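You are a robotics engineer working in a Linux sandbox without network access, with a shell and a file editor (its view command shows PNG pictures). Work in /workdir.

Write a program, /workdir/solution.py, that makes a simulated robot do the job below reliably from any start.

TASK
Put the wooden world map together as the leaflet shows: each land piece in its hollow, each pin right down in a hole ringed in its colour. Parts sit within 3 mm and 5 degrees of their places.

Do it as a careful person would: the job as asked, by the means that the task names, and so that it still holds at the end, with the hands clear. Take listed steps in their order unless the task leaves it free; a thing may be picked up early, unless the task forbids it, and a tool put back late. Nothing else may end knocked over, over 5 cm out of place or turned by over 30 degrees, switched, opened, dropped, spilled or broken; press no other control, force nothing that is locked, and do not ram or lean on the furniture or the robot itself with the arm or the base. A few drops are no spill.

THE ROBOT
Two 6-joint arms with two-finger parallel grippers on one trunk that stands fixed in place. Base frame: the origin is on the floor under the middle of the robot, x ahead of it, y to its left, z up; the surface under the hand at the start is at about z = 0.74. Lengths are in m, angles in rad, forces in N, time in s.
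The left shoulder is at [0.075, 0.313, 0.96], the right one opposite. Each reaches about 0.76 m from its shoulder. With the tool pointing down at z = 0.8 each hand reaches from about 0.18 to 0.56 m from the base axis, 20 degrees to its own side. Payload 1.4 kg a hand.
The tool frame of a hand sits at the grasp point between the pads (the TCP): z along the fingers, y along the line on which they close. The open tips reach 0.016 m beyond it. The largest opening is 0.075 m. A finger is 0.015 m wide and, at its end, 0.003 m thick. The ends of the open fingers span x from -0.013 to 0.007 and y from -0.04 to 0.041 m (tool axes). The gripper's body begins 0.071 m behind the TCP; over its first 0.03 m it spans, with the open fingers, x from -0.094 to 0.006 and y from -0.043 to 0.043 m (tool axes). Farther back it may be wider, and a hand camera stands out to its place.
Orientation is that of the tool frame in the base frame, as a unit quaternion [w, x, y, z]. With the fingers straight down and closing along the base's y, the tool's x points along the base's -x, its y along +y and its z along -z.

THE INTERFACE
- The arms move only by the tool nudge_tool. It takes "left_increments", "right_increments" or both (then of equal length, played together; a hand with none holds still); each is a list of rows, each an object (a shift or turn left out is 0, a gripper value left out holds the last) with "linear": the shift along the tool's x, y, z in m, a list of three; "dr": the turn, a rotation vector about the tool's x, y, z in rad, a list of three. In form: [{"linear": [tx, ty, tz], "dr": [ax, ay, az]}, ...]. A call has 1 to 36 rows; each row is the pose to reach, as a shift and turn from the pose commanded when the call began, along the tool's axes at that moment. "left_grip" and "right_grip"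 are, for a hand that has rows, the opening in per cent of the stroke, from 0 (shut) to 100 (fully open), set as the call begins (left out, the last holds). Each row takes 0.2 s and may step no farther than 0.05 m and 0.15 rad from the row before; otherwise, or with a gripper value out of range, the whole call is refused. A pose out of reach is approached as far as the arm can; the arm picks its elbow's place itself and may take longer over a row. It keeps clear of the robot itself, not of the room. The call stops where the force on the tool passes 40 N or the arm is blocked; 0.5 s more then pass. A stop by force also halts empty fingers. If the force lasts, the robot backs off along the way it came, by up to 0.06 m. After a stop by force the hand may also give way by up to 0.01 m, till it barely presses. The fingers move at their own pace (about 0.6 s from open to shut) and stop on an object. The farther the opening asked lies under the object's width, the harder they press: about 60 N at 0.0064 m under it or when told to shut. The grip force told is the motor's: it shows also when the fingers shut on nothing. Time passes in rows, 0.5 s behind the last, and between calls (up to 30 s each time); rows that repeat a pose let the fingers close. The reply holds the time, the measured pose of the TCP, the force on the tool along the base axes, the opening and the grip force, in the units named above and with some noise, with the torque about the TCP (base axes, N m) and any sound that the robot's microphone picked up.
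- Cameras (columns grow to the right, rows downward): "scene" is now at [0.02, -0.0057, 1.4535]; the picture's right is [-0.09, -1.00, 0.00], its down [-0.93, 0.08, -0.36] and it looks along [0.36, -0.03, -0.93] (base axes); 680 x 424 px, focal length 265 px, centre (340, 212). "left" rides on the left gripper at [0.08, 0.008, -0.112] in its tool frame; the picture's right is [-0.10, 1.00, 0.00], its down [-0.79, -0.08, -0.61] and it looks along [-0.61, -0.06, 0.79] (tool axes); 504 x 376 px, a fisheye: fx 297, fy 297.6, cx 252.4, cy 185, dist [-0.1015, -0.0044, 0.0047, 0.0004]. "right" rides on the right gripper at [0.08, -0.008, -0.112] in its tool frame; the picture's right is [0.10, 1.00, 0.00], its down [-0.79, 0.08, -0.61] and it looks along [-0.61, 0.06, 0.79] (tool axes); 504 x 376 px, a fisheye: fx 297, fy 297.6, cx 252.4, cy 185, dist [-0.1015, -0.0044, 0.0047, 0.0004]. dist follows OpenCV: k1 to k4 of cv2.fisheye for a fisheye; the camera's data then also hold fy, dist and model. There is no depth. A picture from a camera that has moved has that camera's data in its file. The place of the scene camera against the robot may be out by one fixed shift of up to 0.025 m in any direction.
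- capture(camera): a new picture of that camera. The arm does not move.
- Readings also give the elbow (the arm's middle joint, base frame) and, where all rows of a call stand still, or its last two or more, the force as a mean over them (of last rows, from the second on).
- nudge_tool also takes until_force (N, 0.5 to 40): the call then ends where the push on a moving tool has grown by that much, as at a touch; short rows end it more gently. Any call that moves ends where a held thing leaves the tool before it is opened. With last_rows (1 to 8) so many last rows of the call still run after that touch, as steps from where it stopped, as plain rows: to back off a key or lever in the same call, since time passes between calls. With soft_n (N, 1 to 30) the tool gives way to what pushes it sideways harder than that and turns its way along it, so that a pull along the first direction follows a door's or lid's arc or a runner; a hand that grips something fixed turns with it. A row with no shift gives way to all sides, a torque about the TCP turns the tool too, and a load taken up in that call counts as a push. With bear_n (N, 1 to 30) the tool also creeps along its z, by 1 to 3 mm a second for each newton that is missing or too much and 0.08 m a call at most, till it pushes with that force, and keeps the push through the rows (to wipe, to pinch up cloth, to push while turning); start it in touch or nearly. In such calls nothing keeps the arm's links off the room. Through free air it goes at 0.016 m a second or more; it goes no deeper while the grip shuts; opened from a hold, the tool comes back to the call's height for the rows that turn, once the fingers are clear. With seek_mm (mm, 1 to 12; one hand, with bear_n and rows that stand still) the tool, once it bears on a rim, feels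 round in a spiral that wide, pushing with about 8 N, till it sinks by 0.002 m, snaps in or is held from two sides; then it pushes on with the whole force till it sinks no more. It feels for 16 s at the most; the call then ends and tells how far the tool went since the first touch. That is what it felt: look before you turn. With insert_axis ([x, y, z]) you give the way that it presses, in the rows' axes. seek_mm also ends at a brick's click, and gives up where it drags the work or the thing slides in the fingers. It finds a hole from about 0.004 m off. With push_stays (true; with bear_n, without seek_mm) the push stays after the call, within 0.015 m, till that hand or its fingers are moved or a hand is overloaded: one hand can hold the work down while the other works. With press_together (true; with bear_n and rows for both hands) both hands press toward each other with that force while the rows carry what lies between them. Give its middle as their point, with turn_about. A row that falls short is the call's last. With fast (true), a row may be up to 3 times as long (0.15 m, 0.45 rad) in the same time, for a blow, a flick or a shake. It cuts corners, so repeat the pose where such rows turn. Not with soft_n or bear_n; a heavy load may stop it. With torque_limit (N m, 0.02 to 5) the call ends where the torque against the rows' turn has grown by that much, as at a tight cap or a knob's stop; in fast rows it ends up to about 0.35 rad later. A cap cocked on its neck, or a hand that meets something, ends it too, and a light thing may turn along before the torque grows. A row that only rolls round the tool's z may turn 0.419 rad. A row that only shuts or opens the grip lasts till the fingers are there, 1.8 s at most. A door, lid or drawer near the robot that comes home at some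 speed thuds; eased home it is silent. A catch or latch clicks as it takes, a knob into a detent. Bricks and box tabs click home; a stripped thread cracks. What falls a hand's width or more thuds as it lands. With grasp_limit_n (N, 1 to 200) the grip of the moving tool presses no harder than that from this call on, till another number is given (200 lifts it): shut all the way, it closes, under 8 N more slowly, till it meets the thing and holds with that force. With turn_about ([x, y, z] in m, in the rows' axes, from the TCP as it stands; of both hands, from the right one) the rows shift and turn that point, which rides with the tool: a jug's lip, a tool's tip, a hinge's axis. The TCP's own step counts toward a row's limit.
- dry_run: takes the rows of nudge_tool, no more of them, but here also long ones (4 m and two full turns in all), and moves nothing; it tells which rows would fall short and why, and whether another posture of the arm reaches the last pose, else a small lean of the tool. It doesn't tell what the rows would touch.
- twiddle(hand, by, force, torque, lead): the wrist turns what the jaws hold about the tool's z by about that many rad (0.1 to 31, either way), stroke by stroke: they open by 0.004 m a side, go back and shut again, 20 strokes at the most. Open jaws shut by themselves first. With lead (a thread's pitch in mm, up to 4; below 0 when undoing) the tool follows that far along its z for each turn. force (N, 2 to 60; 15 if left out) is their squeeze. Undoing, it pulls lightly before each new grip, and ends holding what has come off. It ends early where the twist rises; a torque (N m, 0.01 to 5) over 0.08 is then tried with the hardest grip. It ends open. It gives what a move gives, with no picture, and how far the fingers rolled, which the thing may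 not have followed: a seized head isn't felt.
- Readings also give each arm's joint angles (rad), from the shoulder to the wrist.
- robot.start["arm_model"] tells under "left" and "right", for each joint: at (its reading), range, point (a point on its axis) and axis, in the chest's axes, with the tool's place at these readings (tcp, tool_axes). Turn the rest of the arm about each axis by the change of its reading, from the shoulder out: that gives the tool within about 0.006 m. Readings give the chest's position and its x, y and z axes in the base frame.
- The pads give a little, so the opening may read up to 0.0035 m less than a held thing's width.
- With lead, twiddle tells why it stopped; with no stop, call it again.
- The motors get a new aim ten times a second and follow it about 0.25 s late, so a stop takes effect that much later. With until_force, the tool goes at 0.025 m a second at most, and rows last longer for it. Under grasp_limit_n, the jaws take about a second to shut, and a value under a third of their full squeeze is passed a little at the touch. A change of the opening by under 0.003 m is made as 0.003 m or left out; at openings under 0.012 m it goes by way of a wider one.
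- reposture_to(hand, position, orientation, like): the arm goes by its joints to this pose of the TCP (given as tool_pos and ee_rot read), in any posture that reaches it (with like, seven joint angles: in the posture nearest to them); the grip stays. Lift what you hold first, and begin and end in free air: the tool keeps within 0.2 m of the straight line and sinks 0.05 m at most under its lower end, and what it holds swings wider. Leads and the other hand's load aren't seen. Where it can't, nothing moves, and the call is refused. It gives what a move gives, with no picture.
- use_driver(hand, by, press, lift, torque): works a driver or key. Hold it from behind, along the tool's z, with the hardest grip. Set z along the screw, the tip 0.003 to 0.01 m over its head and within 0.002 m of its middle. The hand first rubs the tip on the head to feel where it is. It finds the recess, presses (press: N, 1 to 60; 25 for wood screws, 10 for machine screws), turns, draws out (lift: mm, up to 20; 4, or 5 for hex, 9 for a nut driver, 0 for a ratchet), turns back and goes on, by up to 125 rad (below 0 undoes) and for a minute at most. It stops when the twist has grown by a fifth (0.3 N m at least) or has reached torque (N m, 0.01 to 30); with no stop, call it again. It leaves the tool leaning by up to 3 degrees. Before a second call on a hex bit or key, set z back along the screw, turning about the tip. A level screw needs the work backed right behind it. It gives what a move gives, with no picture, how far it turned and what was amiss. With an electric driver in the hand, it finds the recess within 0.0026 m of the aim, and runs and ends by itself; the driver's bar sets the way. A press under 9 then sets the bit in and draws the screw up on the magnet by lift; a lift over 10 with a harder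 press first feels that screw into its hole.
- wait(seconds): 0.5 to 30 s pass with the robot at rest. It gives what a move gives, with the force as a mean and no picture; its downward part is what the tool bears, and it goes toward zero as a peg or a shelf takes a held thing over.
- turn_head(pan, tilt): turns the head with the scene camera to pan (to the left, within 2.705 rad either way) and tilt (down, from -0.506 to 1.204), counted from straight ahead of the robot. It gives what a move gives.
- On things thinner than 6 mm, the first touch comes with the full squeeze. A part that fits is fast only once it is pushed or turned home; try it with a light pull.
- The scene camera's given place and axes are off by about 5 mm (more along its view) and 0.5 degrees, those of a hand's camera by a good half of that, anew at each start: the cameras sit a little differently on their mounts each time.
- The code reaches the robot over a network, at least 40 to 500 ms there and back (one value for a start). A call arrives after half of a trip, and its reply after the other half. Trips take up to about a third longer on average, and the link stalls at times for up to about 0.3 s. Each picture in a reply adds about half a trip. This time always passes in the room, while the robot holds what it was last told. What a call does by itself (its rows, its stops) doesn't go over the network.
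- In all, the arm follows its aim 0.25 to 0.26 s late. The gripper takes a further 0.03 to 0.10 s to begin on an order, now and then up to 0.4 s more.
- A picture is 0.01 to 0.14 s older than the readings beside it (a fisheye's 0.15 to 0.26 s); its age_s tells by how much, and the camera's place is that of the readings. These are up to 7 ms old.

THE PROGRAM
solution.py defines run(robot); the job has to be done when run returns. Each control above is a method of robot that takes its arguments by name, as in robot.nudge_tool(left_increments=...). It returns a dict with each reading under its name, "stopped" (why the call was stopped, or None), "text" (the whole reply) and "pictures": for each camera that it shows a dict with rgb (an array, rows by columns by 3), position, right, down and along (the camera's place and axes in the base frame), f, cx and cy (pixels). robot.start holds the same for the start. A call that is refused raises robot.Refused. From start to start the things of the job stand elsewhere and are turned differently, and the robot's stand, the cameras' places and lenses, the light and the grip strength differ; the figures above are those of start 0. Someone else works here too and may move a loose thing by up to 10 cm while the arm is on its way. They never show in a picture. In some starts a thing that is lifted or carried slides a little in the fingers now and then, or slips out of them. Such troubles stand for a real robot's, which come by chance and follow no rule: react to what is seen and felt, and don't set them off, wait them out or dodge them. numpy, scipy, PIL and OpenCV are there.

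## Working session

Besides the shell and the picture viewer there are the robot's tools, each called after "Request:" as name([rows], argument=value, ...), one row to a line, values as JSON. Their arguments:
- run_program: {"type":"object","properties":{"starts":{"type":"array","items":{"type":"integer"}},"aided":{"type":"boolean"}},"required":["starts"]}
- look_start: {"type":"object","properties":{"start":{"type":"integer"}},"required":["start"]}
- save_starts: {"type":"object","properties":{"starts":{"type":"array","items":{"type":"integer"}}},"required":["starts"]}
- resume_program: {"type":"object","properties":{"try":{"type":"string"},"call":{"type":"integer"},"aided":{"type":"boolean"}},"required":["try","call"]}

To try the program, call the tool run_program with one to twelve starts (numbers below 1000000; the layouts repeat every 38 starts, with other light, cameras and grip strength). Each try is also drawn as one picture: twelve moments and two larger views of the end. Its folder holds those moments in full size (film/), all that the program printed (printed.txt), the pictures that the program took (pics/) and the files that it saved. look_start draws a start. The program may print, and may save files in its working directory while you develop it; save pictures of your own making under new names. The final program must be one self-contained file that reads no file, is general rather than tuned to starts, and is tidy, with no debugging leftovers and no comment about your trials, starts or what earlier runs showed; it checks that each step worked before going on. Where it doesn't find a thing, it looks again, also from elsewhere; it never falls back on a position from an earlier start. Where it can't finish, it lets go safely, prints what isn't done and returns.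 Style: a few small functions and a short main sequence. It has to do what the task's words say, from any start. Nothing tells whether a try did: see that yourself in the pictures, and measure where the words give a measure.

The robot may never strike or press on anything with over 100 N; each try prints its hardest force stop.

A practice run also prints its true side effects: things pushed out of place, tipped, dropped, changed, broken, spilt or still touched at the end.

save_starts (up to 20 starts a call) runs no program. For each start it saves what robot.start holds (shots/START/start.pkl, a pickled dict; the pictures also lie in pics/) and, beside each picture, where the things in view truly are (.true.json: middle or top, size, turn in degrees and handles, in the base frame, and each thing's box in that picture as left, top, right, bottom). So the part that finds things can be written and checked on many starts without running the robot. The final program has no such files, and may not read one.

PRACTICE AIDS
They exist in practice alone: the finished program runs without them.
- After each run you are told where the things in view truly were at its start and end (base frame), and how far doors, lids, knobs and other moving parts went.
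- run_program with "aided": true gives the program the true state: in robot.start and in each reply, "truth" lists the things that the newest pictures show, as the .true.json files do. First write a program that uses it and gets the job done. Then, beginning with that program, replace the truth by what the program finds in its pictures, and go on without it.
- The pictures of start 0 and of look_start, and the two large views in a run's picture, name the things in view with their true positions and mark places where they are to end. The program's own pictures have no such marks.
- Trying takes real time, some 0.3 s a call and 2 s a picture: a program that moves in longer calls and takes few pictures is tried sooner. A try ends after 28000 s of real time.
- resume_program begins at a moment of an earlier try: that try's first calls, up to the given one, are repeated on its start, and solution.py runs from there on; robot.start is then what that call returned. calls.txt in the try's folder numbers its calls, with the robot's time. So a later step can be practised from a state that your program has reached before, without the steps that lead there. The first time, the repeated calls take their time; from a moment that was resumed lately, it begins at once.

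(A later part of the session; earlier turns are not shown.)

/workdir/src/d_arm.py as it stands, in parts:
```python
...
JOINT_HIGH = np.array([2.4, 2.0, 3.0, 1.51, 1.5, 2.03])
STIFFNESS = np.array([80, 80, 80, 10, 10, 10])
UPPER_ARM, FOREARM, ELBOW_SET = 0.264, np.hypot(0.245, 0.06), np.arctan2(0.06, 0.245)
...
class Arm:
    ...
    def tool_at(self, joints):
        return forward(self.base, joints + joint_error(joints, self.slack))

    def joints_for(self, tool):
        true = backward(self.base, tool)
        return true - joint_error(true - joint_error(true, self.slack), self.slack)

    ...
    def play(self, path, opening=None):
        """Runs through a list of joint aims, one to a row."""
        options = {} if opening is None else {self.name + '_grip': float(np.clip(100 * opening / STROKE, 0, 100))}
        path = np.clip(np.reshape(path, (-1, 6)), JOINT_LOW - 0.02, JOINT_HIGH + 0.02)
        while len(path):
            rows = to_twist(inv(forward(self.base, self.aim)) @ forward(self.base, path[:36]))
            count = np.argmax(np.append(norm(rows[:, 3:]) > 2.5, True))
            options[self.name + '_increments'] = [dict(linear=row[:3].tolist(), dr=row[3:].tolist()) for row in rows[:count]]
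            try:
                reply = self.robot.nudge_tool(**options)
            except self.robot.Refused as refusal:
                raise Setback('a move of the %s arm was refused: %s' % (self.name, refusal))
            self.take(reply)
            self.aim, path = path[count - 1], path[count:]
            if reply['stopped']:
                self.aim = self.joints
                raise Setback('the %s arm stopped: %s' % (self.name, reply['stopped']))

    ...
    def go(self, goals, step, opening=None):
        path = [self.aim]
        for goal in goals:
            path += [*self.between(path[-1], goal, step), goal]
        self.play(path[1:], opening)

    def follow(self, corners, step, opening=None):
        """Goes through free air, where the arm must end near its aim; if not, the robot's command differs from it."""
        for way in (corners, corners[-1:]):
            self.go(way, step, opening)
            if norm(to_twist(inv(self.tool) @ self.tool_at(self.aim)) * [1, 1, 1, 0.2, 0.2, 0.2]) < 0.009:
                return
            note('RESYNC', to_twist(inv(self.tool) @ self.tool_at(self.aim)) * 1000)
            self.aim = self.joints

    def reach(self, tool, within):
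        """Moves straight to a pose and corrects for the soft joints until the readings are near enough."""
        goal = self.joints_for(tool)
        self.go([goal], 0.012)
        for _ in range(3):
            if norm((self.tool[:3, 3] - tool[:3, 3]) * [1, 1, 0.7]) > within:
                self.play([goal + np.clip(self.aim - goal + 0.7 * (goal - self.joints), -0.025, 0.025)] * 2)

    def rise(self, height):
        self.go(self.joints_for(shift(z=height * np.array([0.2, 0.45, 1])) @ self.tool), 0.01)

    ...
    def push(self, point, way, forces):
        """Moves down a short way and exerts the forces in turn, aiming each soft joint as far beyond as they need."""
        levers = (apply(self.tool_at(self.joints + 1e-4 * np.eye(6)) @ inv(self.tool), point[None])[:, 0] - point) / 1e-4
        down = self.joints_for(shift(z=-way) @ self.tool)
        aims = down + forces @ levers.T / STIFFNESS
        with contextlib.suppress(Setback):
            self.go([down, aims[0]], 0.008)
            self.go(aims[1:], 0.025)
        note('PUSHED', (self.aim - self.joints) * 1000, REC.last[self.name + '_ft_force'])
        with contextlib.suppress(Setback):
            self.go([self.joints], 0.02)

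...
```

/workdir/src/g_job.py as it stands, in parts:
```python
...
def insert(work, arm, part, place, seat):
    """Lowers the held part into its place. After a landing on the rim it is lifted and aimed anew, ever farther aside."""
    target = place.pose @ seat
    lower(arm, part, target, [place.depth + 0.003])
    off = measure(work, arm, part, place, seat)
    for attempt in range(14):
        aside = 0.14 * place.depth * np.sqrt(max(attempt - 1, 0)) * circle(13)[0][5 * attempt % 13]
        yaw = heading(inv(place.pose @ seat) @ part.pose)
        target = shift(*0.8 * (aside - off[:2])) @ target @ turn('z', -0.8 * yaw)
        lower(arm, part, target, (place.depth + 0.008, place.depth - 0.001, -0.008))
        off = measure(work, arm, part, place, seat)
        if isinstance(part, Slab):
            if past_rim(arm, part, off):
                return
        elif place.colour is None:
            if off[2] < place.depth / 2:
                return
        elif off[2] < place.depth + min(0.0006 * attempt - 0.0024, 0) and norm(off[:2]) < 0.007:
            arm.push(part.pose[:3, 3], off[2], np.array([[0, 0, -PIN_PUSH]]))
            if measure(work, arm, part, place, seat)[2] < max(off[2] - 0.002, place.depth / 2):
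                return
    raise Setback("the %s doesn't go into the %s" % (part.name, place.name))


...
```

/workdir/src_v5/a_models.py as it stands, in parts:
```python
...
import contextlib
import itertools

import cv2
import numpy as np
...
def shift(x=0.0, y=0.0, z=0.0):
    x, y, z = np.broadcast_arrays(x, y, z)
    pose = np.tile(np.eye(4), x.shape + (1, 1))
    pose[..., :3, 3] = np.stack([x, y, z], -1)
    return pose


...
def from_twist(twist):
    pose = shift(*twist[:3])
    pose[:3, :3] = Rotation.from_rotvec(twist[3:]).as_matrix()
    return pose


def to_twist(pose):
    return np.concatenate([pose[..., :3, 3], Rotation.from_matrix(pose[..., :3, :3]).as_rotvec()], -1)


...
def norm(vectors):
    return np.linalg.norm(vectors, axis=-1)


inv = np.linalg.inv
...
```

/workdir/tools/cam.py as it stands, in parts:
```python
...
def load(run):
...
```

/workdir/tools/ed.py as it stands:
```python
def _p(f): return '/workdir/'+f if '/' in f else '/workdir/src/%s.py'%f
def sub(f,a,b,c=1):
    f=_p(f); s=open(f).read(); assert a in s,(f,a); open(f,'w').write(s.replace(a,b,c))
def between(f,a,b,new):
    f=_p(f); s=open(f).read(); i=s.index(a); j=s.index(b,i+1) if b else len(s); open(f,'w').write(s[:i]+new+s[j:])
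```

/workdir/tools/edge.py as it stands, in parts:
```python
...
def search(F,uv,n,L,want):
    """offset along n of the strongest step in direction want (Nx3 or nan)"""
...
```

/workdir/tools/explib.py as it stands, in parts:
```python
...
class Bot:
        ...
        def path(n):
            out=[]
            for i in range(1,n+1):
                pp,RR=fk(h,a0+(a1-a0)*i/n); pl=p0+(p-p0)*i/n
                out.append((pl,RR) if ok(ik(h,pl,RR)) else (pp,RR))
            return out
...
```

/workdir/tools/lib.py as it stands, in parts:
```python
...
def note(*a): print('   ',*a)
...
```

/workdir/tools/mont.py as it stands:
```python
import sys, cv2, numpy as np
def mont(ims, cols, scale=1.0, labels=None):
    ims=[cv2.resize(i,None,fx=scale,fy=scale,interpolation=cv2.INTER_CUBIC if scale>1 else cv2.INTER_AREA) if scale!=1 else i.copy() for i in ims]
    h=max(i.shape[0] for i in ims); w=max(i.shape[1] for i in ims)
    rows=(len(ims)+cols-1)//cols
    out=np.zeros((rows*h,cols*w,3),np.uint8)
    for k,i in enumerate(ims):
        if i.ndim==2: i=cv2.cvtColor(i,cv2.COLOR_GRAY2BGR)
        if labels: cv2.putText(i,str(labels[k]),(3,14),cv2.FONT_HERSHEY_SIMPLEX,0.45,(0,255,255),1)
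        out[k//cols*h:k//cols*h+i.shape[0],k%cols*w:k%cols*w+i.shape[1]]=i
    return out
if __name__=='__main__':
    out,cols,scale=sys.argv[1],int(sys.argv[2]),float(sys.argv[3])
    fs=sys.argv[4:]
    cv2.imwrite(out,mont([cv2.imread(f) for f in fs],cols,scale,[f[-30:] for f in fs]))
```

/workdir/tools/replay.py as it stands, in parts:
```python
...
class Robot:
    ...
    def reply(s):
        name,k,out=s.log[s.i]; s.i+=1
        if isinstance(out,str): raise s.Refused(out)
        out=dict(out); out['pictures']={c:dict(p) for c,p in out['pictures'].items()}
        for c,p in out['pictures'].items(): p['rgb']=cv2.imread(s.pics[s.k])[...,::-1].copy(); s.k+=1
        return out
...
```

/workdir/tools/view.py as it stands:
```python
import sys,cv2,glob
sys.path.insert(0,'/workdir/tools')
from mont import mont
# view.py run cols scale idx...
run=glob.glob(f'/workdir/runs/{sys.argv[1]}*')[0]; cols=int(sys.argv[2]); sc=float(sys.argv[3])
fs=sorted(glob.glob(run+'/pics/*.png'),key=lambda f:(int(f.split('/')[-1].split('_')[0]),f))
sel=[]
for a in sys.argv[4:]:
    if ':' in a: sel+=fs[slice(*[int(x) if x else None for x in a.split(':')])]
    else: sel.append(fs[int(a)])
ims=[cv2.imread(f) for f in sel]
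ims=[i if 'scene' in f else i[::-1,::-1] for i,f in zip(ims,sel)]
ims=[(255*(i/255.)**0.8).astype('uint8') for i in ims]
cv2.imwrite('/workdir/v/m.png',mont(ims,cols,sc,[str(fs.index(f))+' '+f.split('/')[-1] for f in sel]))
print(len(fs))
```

```bash
cd /workdir && python - <<'EOF'
import pickle,sys; sys.path.insert(0,'tools')
from lib import *
s,log=pickle.load(open('/workdir/runs/023_start22/log.pkl','rb'))
for i in range(265,278):
    n,k,r=log[i]; side='right'
    if side+'_tool_pos' in r: print(i+1,n,r[side+'_tool_pos'],r[side+'_ft_force'],r[side+'_width'],len(k.get(side+'_increments',[])),r[side+'_joint angles'],r['time_s'],r['stopped'],np.array(k[side+'_increments'][-1]['linear'])*1000 if side+'_increments' in k else '')
print(log[271][2].keys())
EOF
grep -c RESYNC runs/02*/printed.txt; grep -h RESYNC runs/023*/printed.txt; sed -n 265,280p runs/023_start22/calls.txt | cut -c1-250
```

```text
266 nudge_tool [0.0331, -0.5081, 0.992] [0.0, -0.6, -0.2] 0.0749 0 [-1.702, -0.15, 0.0, 1.904, 1.3, 1.567, 0.0] 594.0 None 
267 nudge_tool [0.2724, -0.2281, 0.8463] [1.7, -0.2, 0.4] 0.0 21 [0.349, 0.014, 0.0, 2.356, 0.66, 1.501, -0.393] 599.5 None [322.09 201.23 118.48]
268 nudge_tool [0.2512, -0.186, 0.8334] [-0.4, -1.8, -0.2] 0.0 5 [0.562, 0.031, 0.0, 2.396, 0.597, 1.491, -0.438] 601.4 None [-9.52 45.85 16.54]
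270 nudge_tool [0.251, -0.1869, 0.8062] [-0.1, 1.1, 0.1] 0.0 4 [0.557, 0.112, 0.0, 2.449, 0.466, 1.491, -0.443] 603.6 None [ 4.05 -2.8  26.35]
271 nudge_tool [0.2435, -0.1914, 0.7996] [0.1, -0.4, 26.6] 0.0 7 [0.555, 0.129, 0.0, 2.468, 0.459, 1.485, -0.443] 605.9 None [32.15 18.24 23.62]
272 nudge_tool [0.2396, -0.1918, 0.7985] [5.5, -3.6, 25.0] 0.0 26 [0.555, 0.127, 0.0, 2.477, 0.461, 1.473, -0.445] 609.2 None [0. 0. 0.]
273 nudge_tool [0.2135, -0.1892, 0.8] [0.0, 0.3, 0.5] 0.0 3 [0.557, 0.136, 0.0, 2.477, 0.539, 1.382, -0.431] 610.6 None [-19.87  -9.87 -20.88]
274 nudge_tool [0.1836, -0.1878, 0.8315] [0.2, 0.8, -0.7] 0.0 9 [0.55, 0.065, 0.0, 2.433, 0.763, 1.276, -0.419] 613.3 None [  8.21  25.07 -31.11]
275 nudge_tool [0.2538, -0.165, 0.8507] [-1.5, -0.1, 0.2] 0.0749 11 [0.527, 0.661, 0.0, 1.712, 1.306, 1.443, -0.044] 616.9 None [-57.81 -36.16 -28.12]
276 nudge_tool [0.2772, -0.1671, 0.8527] [0.1, -0.3, -0.6] 0.0749 3 [0.531, 0.634, 0.0, 1.681, 1.269, 1.541, -0.007] 618.4 None [-15.67 -11.28 -16.16]
278 nudge_tool [0.0321, -0.5088, 0.9938] [-0.3, -0.4, -0.8] 0.0749 23 [-1.702, -0.154, 0.0, 1.899, 1.299, 1.576, 0.002] 624.5 None [ 409.53 -170.03   29.92]
dict_keys(['stopped', 'time_s', 'left_tool_pos', 'left_ee_rot', 'left_ft_force', 'left_moment', 'left_width', 'left_grasp_force', 'left_joint angles', 'left_elbow', 'right_tool_pos', 'right_ee_rot', 'right_ft_force', 'right_moment', 'right_width', 'right_grasp_force', 'right_joint angles', 'right_elbow', 'right hand out of reach, approached as far as the arm can', "right joints allow a turn about the tool's z of", 'chest position', 'chest axes', 'head pan, tilt', 'truth', 'pictures'])
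runs/020_start34/printed.txt:0
runs/021_start34/printed.txt:0
runs/022_start34/printed.txt:0
runs/023_start22/printed.txt:1
runs/023_start26/printed.txt:2
runs/023_start7/printed.txt:0
runs/023_start9/printed.txt:1
   [275 p103 t617] RESYNC [ -16.09  -11.36  -16.49  103.07 -105.49   27.78]
   [294 p101 t575] RESYNC [ 4.77  2.46 30.72  4.32 56.02 -7.75]
   [331 p110 t661] RESYNC [ 5.19 -1.8  31.71  9.21 60.12  3.37]
   [350 p114 t829] RESYNC [  0.75   5.62  39.57  38.39  69.54 -14.42]
265 590.5 s nudge_tool
266 594.0 s nudge_tool
267 599.5 s nudge_tool
268 601.4 s nudge_tool
269 601.7 s capture
270 603.6 s nudge_tool
271 605.9 s nudge_tool
272 609.2 s nudge_tool
273 610.6 s nudge_tool
274 613.3 s nudge_tool
275 616.9 s nudge_tool
276 618.4 s nudge_tool
277 618.7 s capture
278 624.5 s nudge_tool
279 630.3 s nudge_tool
280 630.6 s capture
```

```bash
cd /workdir && python - <<'EOF'
import pickle,sys,glob,collections; sys.path.insert(0,'tools')
from lib import *
C=collections.Counter()
for d in sorted(glob.glob('runs/0*')):
    try: s,log=pickle.load(open(d+'/log.pkl','rb'))
    except Exception: continue
    for i,(n,k,r) in enumerate(log):
        if isinstance(r,str): continue
        for key in r:
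            C[key]+=1
            if 'reach' in key or 'short' in key:
                if d>'runs/017': print(d,i+1,key,r[key],r['stopped'])
print(C)
EOF
```

```text
Traceback (most recent call last):
  File "<stdin>", line 7, in <module>
ValueError: too many values to unpack (expected 3)
```

```bash
cd /workdir && python - <<'EOF'
import pickle,sys,glob,collections; sys.path.insert(0,'tools')
from lib import *
C=collections.Counter()
for d in sorted(glob.glob('runs/01[4-9]*')+glob.glob('runs/02*')):
    try: s,log=pickle.load(open(d+'/log.pkl','rb'))
    except Exception: continue
    for i,(n,k,r) in enumerate(log):
        if isinstance(r,str): continue
        for key in r:
            C[key]+=1
            if 'reach' in key or 'short' in key:
                if d>'runs/017': print(d,i+1,key,r[key],(r['stopped'] or '')[:60])
print(C)
EOF
```

```text
runs/017_start1 336 left hand out of reach, approached as far as the arm can row 27 (row 27: joint 4 at its end (1 is at the shoulder); short by 0.006 m and 0.035 rad) 
runs/017_start1 340 left hand out of reach, approached as far as the arm can row 10 (row 10: the arm can't take that pose from this posture; short by 0.007 m and 0.017 rad) 
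runs/017_start20 97 left hand out of reach, approached as far as the arm can row 13 (row 13: the arm would meet the robot's body; short by 0.016 m and 0.035 rad) 
runs/017_start20 98 left hand out of reach, approached as far as the arm can row 1 (row 1: the arm would meet the robot's body; short by 0.017 m and 0.035 rad) 
runs/017_start20 100 left hand out of reach, approached as far as the arm can row 3 (row 3: the arm would meet the robot's body; short by 0.003 m and 0.105 rad) 
runs/017_start20 101 left hand out of reach, approached as far as the arm can row 1 (row 1: the arm would meet the robot's body; short by 0.004 m and 0.122 rad) 
runs/017_start20 103 left hand out of reach, approached as far as the arm can row 1 (row 1: the arm would meet the robot's body; short by 0.012 m and 0.0 rad) 
runs/017_start20 104 left hand out of reach, approached as far as the arm can row 1 (row 1: the arm would meet the robot's body; short by 0.011 m and 0.052 rad) 
runs/017_start20 109 left hand out of reach, approached as far as the arm can row 10 (row 10: the arm would meet the robot's body; short by 0.009 m and 0.14 rad) 
runs/017_start20 111 left hand out of reach, approached as far as the arm can row 3 (row 3: the arm would meet the robot's body; short by 0.004 m and 0.122 rad) 
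runs/017_start20 112 left hand out of reach, approached as far as the arm can row 1 (row 1: the arm would meet the robot's body; short by 0.004 m and 0.122 rad) 
runs/017_start20 114 left hand out of reach, approached as far as the arm can row 1 (row 1: the arm would meet the robot's body; short by 0.012 m and 0.0 rad) 
runs/017_start20 115 left hand out of reach, approached as far as the arm can row 1 (row 1: the arm would meet the robot's body; short by 0.011 m and 0.052 rad) 
runs/017_start20 118 left hand out of reach, approached as far as the arm can row 14 (row 14: joint 6 at its end (1 is at the shoulder); short by 0.003 m and 0.052 rad) 
runs/017_start20 120 left hand out of reach, approached as far as the arm can row 12 (row 12: the arm would meet the robot's body; short by 0.01 m and 0.14 rad) 
runs/017_start20 122 left hand out of reach, approached as far as the arm can row 3 (row 3: the arm would meet the robot's body; short by 0.004 m and 0.122 rad) 
runs/017_start20 123 left hand out of reach, approached as far as the arm can row 1 (row 1: the arm would meet the robot's body; short by 0.004 m and 0.122 rad) 
runs/017_start20 125 left hand out of reach, approached as far as the arm can row 1 (row 1: the arm would meet the robot's body; short by 0.009 m and 0.0 rad) 
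runs/017_start20 126 left hand out of reach, approached as far as the arm can row 1 (row 1: the arm would meet the robot's body; short by 0.011 m and 0.052 rad) 
runs/017_start20 129 left hand out of reach, approached as far as the arm can row 17 (row 17: joint 6 at its end (1 is at the shoulder); short by 0.004 m and 0.017 rad) 
runs/017_start20 131 left hand out of reach, approached as far as the arm can row 13 (row 13: the arm would meet the robot's body; short by 0.01 m and 0.157 rad) 
runs/017_start20 133 left hand out of reach, approached as far as the arm can row 3 (row 3: the arm would meet the robot's body; short by 0.004 m and 0.122 rad) 
runs/017_start20 134 left hand out of reach, approached as far as the arm can row 1 (row 1: the arm would meet the robot's body; short by 0.004 m and 0.122 rad) 
runs/017_start20 136 left hand out of reach, approached as far as the arm can row 1 (row 1: the arm would meet the robot's body; short by 0.009 m and 0.0 rad) 
runs/017_start20 137 left hand out of reach, approached as far as the arm can row 1 (row 1: the arm would meet the robot's body; short by 0.009 m and 0.052 rad) 
runs/023_start22 272 right hand out of reach, approached as far as the arm can row 12 (row 12: the arm would meet the robot's body; short by 0.018 m and 0.07 rad) 
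Counter({'stopped': 13360, 'truth': 13360, 'pictures': 13360, 'time_s': 8686, 'left_tool_pos': 8686, 'left_ee_rot': 8686, 'left_ft_force': 8686, 'left_moment': 8686, 'left_width': 8686, 'left_grasp_force': 8686, 'left_joint angles': 8686, 'left_elbow': 8686, 'right_tool_pos': 8686, 'right_ee_rot': 8686, 'right_ft_force': 8686, 'right_moment': 8686, 'right_width': 8686, 'right_grasp_force': 8686, 'right_joint angles': 8686, 'right_elbow': 8686, 'chest position': 8686, 'chest axes': 8686, 'head pan, tilt': 8686, 'text': 6026, "left joints allow a turn about the tool's z of": 4755, 'taken': 4674, 'left_mean force': 4529, 'right_mean force': 4529, "right joints allow a turn about the tool's z of": 3692, 'stops so far': 1045, 'left hand out of reach, approached as far as the arm can': 25, 'stopped in row 36 (left hand)': 11, 'stopped in row 4 (left hand)': 2, 'heard': 1, 'right hand out of reach, approached as far as the arm can': 1, 'stopped in row 9 (left hand)': 1, 'stopped in row 11 (left hand)': 1, 'stopped in row 13 (left hand)': 1})
```

```bash
cd /workdir && cat > tools/t_log.py <<'EOF'
import pickle,sys; sys.path.insert(0,'tools')
from lib import *
s,log=pickle.load(open(f'/workdir/runs/{sys.argv[1]}/log.pkl','rb')); side=sys.argv[2]
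for i in range(int(sys.argv[3])-1,int(sys.argv[4])):
    n,k,r=log[i]
    if side+'_tool_pos' in r: print(i+1,r[side+'_tool_pos'],r[side+'_ft_force'],r[side+'_width'],len(k.get(side+'_increments',[])),r[side+'_joint angles'],r['time_s'],r['stopped'],np.array(k[side+'_increments'][-1]['linear'])*1000 if side+'_increments' in k else '',[r[q] for q in r if 'reach' in q])
    else: print(i+1,n,k)
EOF
python tools/t_log.py 023_start26 left 285 297;python tools/t_log.py 023_start26 right 293 296; python tools/t_log.py 023_start9 left 341 352;  python tools/t_log.py 023_start9 right 349 352
```

```text
285 [0.2583, -0.3112, 0.7988] [-0.8, 0.7, 5.5] 0.0105 13 [1.257, 1.241, 0.0, 0.71, 0.482, 1.58, 0.037] 547.3 None [14.58 -2.12 17.71] []
286 capture {'camera': 'left'}
287 [0.2586, -0.3104, 0.789] [-3.4, 9.8, 6.9] 0.0105 36 [1.257, 1.251, 0.0, 0.731, 0.452, 1.581, 0.042] 555.8 stopped in row 36 (left hand): the arm was blocked; the commanded pose is now the measured one [258.    11.63   0.13] []
288 [0.2584, -0.3102, 0.7901] [-1.5, 4.6, 2.3] 0.0105 2 [1.257, 1.251, 0.0, 0.724, 0.461, 1.581, 0.042] 556.8 None [0. 0. 0.] []
289 capture {'camera': 'left'}
290 [0.2582, -0.3103, 0.7902] [-0.5, 1.8, 1.6] 0.0105 2 [1.257, 1.25, 0.0, 0.726, 0.461, 1.581, 0.042] 558.0 None [-0.52 -0.14 -1.  ] []
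291 [0.2583, -0.3083, 0.7872] [-0.9, 1.1, 0.8] 0.0234 4 [1.257, 1.255, 0.0, 0.723, 0.469, 1.583, 0.038] 559.6 None [ 0.  0. -0.] []
292 [0.2576, -0.299, 0.8193] [1.9, -6.2, -0.6] 0.0234 10 [1.253, 1.271, 0.0, 0.536, 0.705, 1.581, 0.03] 562.2 None [-32.3   -0.45 -40.89] []
293 [0.4008, 0.5163, 0.9998] [-2.9, -2.0, -1.5] 0.0234 36 [-0.541, 0.37, 0.0, 1.304, 1.129, 1.634, 0.021] 570.0 None [ 469.67  413.88 -572.08] []
294 [0.0359, 0.5089, 1.0237] [0.1, 0.7, 1.3] 0.0234 24 [-1.681, -0.188, 0.0, 1.806, 1.375, 1.578, 0.009] 575.4 None [ 287.54  195.03 -114.97] []
295 [0.0331, 0.5076, 0.9936] [0.5, 0.5, 0.2] 0.0234 2 [-1.698, -0.155, 0.0, 1.902, 1.302, 1.573, 0.005] 576.4 None [ 4.32  2.86 30.32] []
296 [0.0331, 0.5075, 0.9936] [0.0, 1.2, 1.2] 0.0234 0 [-1.698, -0.155, 0.0, 1.902, 1.302, 1.573, 0.005] 580.6 None  []
297 capture {'camera': 'right'}
293 [0.0353, -0.5069, 0.9916] [0.2, 0.4, -0.5] 0.0745 0 [-1.693, -0.15, 0.0, 1.908, 1.3, 1.567, 0.003] 570.0 None  []
294 [0.0352, -0.5069, 0.9915] [0.3, 0.4, -0.1] 0.0745 0 [-1.693, -0.15, 0.0, 1.908, 1.3, 1.567, 0.003] 575.4 None  []
295 [0.0352, -0.5069, 0.9915] [0.0, -0.8, 0.0] 0.0745 0 [-1.693, -0.15, 0.0, 1.908, 1.3, 1.567, 0.003] 576.4 None  []
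296 [0.2634, -0.3181, 0.8353] [-1.0, -0.1, 0.0] 0.0 16 [-0.183, -0.089, 0.0, 2.505, 0.609, 1.653, 0.852] 580.6 None [227.79 201.02 139.84] []
341 [0.3635, -0.2581, 0.8143] [0.0, 0.3, 4.0] 0.0106 19 [1.059, 1.061, 0.0, 1.065, 0.199, 1.52, -0.01] 799.8 None [ 6.8  -1.23 -6.06] []
342 capture {'camera': 'left'}
343 [0.3622, -0.2602, 0.8048] [-7.2, 12.3, 9.0] 0.0106 36 [1.061, 1.068, 0.0, 1.107, 0.127, 1.513, -0.007] 808.8 stopped in row 36 (left hand): the arm was blocked; the commanded pose is now the measured one [261.52   0.05 -15.63] []
344 [0.3627, -0.2603, 0.8056] [-2.8, 3.4, 1.9] 0.0104 2 [1.061, 1.077, 0.0, 1.079, 0.159, 1.515, -0.009] 810.0 None [ 0.  0. -0.] []
345 capture {'camera': 'left'}
346 [0.3629, -0.2608, 0.8057] [-0.3, 2.2, 2.4] 0.0104 2 [1.061, 1.089, 0.0, 1.042, 0.197, 1.515, -0.009] 811.8 None [-0.81  0.38 -0.31] []
347 [0.3619, -0.2592, 0.8028] [0.2, 1.6, 1.5] 0.0236 4 [1.061, 1.089, 0.0, 1.049, 0.197, 1.513, -0.007] 813.6 None [0. 0. 0.] []
348 [0.3556, -0.2529, 0.8335] [-0.8, 1.8, -1.0] 0.0236 10 [1.065, 1.07, 0.0, 0.923, 0.419, 1.508, -0.009] 816.4 None [-37.06  -1.9  -36.9 ] []
349 [0.3338, 0.5537, 0.9989] [2.9, 1.2, 0.9] 0.0236 36 [-0.719, 0.243, 0.0, 1.475, 1.086, 1.637, 0.016] 824.5 None [ 426.45  328.79 -625.15] []
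350 [0.0422, 0.5064, 1.0327] [0.9, 1.6, -0.2] 0.0236 20 [-1.634, -0.202, 0.0, 1.78, 1.405, 1.613, 0.047] 829.3 None [ 222.75  168.1  -103.46] []
351 [0.0332, 0.5062, 0.9943] [0.6, 0.4, 1.6] 0.0236 3 [-1.695, -0.161, 0.0, 1.904, 1.306, 1.58, 0.01] 830.7 None [ 2.97  7.61 39.94] []
352 [0.0333, 0.5062, 0.9943] [-0.2, 0.5, 0.6] 0.0236 0 [-1.695, -0.161, 0.0, 1.904, 1.306, 1.58, 0.01] 836.7 None  []
349 [0.0331, -0.5084, 0.9923] [0.0, 0.2, 0.6] 0.0751 0 [-1.696, -0.152, 0.0, 1.904, 1.297, 1.574, 0.002] 824.5 None  []
350 [0.0331, -0.5084, 0.9923] [0.3, 0.8, 0.9] 0.0751 0 [-1.696, -0.152, 0.0, 1.904, 1.297, 1.574, 0.002] 829.3 None  []
351 [0.0331, -0.5084, 0.9923] [-0.5, -0.7, 0.2] 0.0751 0 [-1.696, -0.152, 0.0, 1.904, 1.297, 1.574, 0.002] 830.7 None  []
352 [0.3774, -0.2527, 0.8307] [-0.6, -0.4, -1.3] 0.0 23 [0.143, 0.377, 0.0, 1.977, 0.654, 1.569, 0.026] 836.7 None [311.65 308.45 134.91] []
```

```bash
cd /workdir && python - <<'EOF'
import pickle,sys,glob,collections; sys.path.insert(0,'tools')
from lib import *
rows=[]; errs=[]
for d in sorted(glob.glob('runs/01[5-9]*')+glob.glob('runs/02*')):
    try: s,log=pickle.load(open(d+'/log.pkl','rb'))
    except Exception: continue
    def pose(r,side):
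        P=shift(*r[side+'_tool_pos']); P[:3,:3]=Rotation.from_quat(np.roll(r[side+'_ee_rot'],-1)).as_matrix(); return P
    cmd={k:pose(s,k) for k in ('left','right')}; ok={k:d[5:8] not in('016','019','020','021','022') for k in cmd}
    for i,(n,k,r) in enumerate(log):
        if isinstance(r,str) or n!='nudge_tool': continue
        side='left' if 'left_increments' in k else 'right'; last=k[side+'_increments'][-1]
        cmd[side]=cmd[side]@from_twist(np.array(last['linear']+last['dr']))
        e=to_twist(inv(pose(r,side))@cmd[side])
        if norm(e[:3])>0.1: rows.append((norm(e[:3]),norm(e[3:]),len(k[side+'_increments']),r[side+'_ft_force'],(r['stopped'] or '')[:52]))
        if r['stopped'] or any('reach' in q for q in r): cmd[side]=pose(r,side); ok[side]=False
        elif ok[side] and norm(np.array(r[side+'_ft_force']))<3.5 and norm(np.array(last['linear']))>0.03: errs.append([norm(e[:3]),norm(e[3:])])
for r in sorted(rows)[-30:]: print('%.3f %.2f'%r[:2],*r[2:])
errs=np.array(errs)*1000; print(len(errs),np.percentile(errs,[50,90,99,99.9,100],axis=0).T, np.percentile(np.hypot(errs[:,0],.35*errs[:,1]),[50,90,99,99.9,100]))
EOF
```

```text
0.142 0.38 24 [-0.8, 0.6, 26.6] 
0.143 0.36 21 [-1.8, 0.3, 25.4] 
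0.156 0.41 26 [0.4, -1.2, 27.1] 
0.166 0.49 23 [-1.8, 0.5, 27.6] 
0.169 0.49 25 [-1.0, -0.9, 25.6] 
0.173 0.50 26 [-0.4, -1.1, 27.4] 
0.175 0.50 26 [-0.6, -1.9, 26.6] 
0.175 0.42 27 [-1.9, -2.0, 31.3] 
0.179 0.50 27 [0.1, -1.3, 27.5] 
0.180 0.51 26 [-0.1, -0.5, 25.9] 
0.188 0.55 31 [1.0, -2.1, 27.4] 
0.189 0.54 31 [-0.6, 1.8, 25.1] 
0.189 0.53 32 [-0.3, 0.6, 24.6] 
0.195 0.57 32 [1.0, -1.6, 25.5] 
0.195 0.58 32 [0.8, -3.7, 24.3] 
0.215 0.63 32 [-0.8, -1.1, 25.9] 
0.215 0.64 33 [-0.9, 0.7, 26.3] 
0.220 0.63 33 [-1.3, -1.2, 25.9] 
0.221 0.62 33 [-0.1, -1.0, 26.3] 
0.247 0.68 36 [-4.4, 6.8, 5.9] stopped in row 36 (left hand): the arm was blocked; 
0.247 0.71 36 [-2.4, 5.9, 4.9] stopped in row 36 (left hand): the arm was blocked; 
0.253 0.75 36 [-7.3, 10.1, 8.9] stopped in row 36 (left hand): the arm was blocked; 
0.259 0.75 36 [-6.6, 8.1, 6.4] stopped in row 36 (left hand): the arm was blocked; 
0.262 0.76 36 [-3.4, 9.8, 6.9] stopped in row 36 (left hand): the arm was blocked; 
0.267 0.85 36 [-4.1, 8.4, 8.4] stopped in row 36 (left hand): the arm was blocked; 
0.270 0.77 36 [-3.3, 8.0, 5.1] stopped in row 36 (left hand): the arm was blocked; 
0.270 0.81 36 [-4.0, 10.4, 7.6] stopped in row 36 (left hand): the arm was blocked; 
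0.271 0.82 36 [-11.4, 15.7, 16.3] stopped in row 36 (left hand): the arm was blocked; 
0.272 0.82 36 [-7.8, 11.5, 9.7] stopped in row 36 (left hand): the arm was blocked (
0.273 0.80 36 [-7.2, 12.3, 9.0] stopped in row 36 (left hand): the arm was blocked; 
1772 [[ 2.32  4.58  7.52 15.35 17.85]
 [ 6.32 10.36 15.14 33.83 42.6 ]] [ 3.31  5.59  8.7  18.82 22.66]
```

```bash
cd /workdir && cat > /tmp/e.py <<'EOF'
import sys; sys.path.insert(0,'/workdir/tools')
from ed import *
sub('a_models',"import itertools\n","import itertools\nimport re\n")
sub('d_arm','"""Runs through a list of joint aims, one to a row."""','"""Runs through a list of joint aims, one to a row, as far as they are in reach."""')
sub('d_arm',"""            self.aim, path = path[count - 1], path[count:]
""","""            short = re.search(r'out of reach.*?row (\\d+)', reply['text'])
            self.aim, path = (path[int(short[1]) - 1], []) if short else (path[count - 1], path[count:])
            if short: note('SHORT', short[0])
""")
between('d_arm',"    def follow(","    def reach(",'''    def follow(self, corners, step, opening=None):
        """Goes through free air, where the arm must end near its aim; if not, the robot's command differs from it."""
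        for way in (corners, corners[-1:]):
            self.go(way, step, opening)
            if norm(to_twist(inv(self.tool) @ self.tool_at(corners[-1])) * [1, 1, 1, 0.35, 0.35, 0.35]) < 0.011:
                return
            note('RESYNC', to_twist(inv(self.tool) @ self.tool_at(corners[-1])) * 1000)
            self.aim = self.joints

''')
sub('d_arm',"        self.go(self.joints_for(shift(z=height * np","        self.follow(self.joints_for(shift(z=height * np")
between('d_arm',"        down = self.joints_for(","        note('PUSHED'",'''        down, beyond = self.joints_for(shift(z=-way) @ self.tool), forces @ levers.T / STIFFNESS
        aims = down + beyond * min(1, LONGEST_LEAD / norm(beyond @ levers).max())
        with contextlib.suppress(Setback):
            self.go([down, aims[0]], 0.008)
            self.go(aims[1:], 0.025)
''')
sub('d_arm',"STIFFNESS = np.array([80, 80, 80, 10, 10, 10])","STIFFNESS, LONGEST_LEAD = np.array([80, 80, 80, 10, 10, 10]), 0.21")
sub('g_job',"max(off[2] - 0.002, place.depth / 2)","max(off[2] - 0.002, 0.7 * place.depth)")
EOF
python /tmp/e.py; sed -n 57,82p runs/023_start26/printed.txt | cut -c1-180; python tools/view.py 023_start26 3 1.2 35 37 38 41 42 43
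```

```text
   [82 p34 t191] BRING South America hollow cpu 17
   [85 p35 t202]   candidate South America level 0.740 score 0.83 share 1.00 gap -0.5 [232.07 300.58 739.65]
   [85 p35 t202]   candidate South America level 0.761 score 0.71 share 1.00 gap -0.6 [231.78 300.49 739.87]
   [85 p35 t202] plan South America left to spot on the table [0.34 0.36] cost 2.81 hold 251 lean 0.41 leeway 0.0
   [87 p36 t205]   refresh South America 1.00 [ 0.5   0.33 -1.04  3.86 -1.79  0.97] 
   [88 p36 t207] at [-0.47 -1.84 -0.23  4.16 -5.63 -0.05] [ 0.1 -0.2  0. ]
   [89 p37 t207]   refresh South America 1.00 [ 0.26  0.3  -0.2   2.24 -2.82  1.  ] 
   [90 p37 t208] at [-0.7  -0.46  0.22  0.89 -6.95  0.81] [-1.  -0.3  0.8]
   [91 p37 t210] width 50.4 49.1
   [92 p38 t210]   refresh South America 0.99 [ -0.1   -0.38   0.15   5.57  -2.87 -26.55] 
   [93] STOPPED stopped in row 4 (left hand): the held thing left the tool; the commanded pose is now the measured one
   [93 p38 t211] SETBACK the left arm stopped: stopped in row 4 (left hand): the held thing left the tool; the commanded pose is now the measured one
   [96 p39 t217]   candidate South America level 0.740 score 0.80 share 1.00 gap -0.8 [232.73 299.16 739.32]
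   [96 p39 t217]   candidate South America level 0.761 score 0.71 share 1.00 gap -0.8 [232.34 299.12 739.62]
   [96 p39 t217] plan South America left to spot on the table [0.34 0.36] cost 3.41 hold 251 lean 0.40 leeway 0.0
   [98 p40 t221]   refresh South America 1.00 [ 0.85 -0.2  -0.43  3.39 -4.44 -3.44] 
   [99 p40 t223] at [-0.2  -1.16 -1.06  0.78 -3.8  -3.6 ] [0.3 0.6 1. ]
   [100 p41 t223]   refresh South America 1.00 [ 0.22 -0.61 -0.88  0.84 -1.49  0.78] 
   [101 p41 t224] at [ 0.51 -0.88 -1.24  2.8  -0.73 -2.07] [-0.5  0.5 -0.7]
   [102 p41 t226] width 50.4 48.8
   [103 p42 t226]   refresh South America 1.00 [ -1.53   1.09   0.26   5.06  -1.96 -40.62] 
   [106 p43 t231]   refresh South America 0.41 [ -1.3    0.22  -5.43  -9.14  -3.02 -52.09] UNSEEN
   [106 p43 t231]   refresh South America 0.69 [  -2.91    6.21   -6.3   358.59   43.41 -148.88] 
   [107] STOPPED stopped in row 13 (left hand): the held thing left the tool; the commanded pose is now the measured one
   [107 p43 t235] SETBACK the left arm stopped: stopped in row 13 (left hand): the held thing left the tool; the commanded pose is now the measured one
   [115 p44 t251]   candidate South America level 0.740 score 0.89 share 0.94 gap -2.4 [416.17 409.3  737.77]
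193
```

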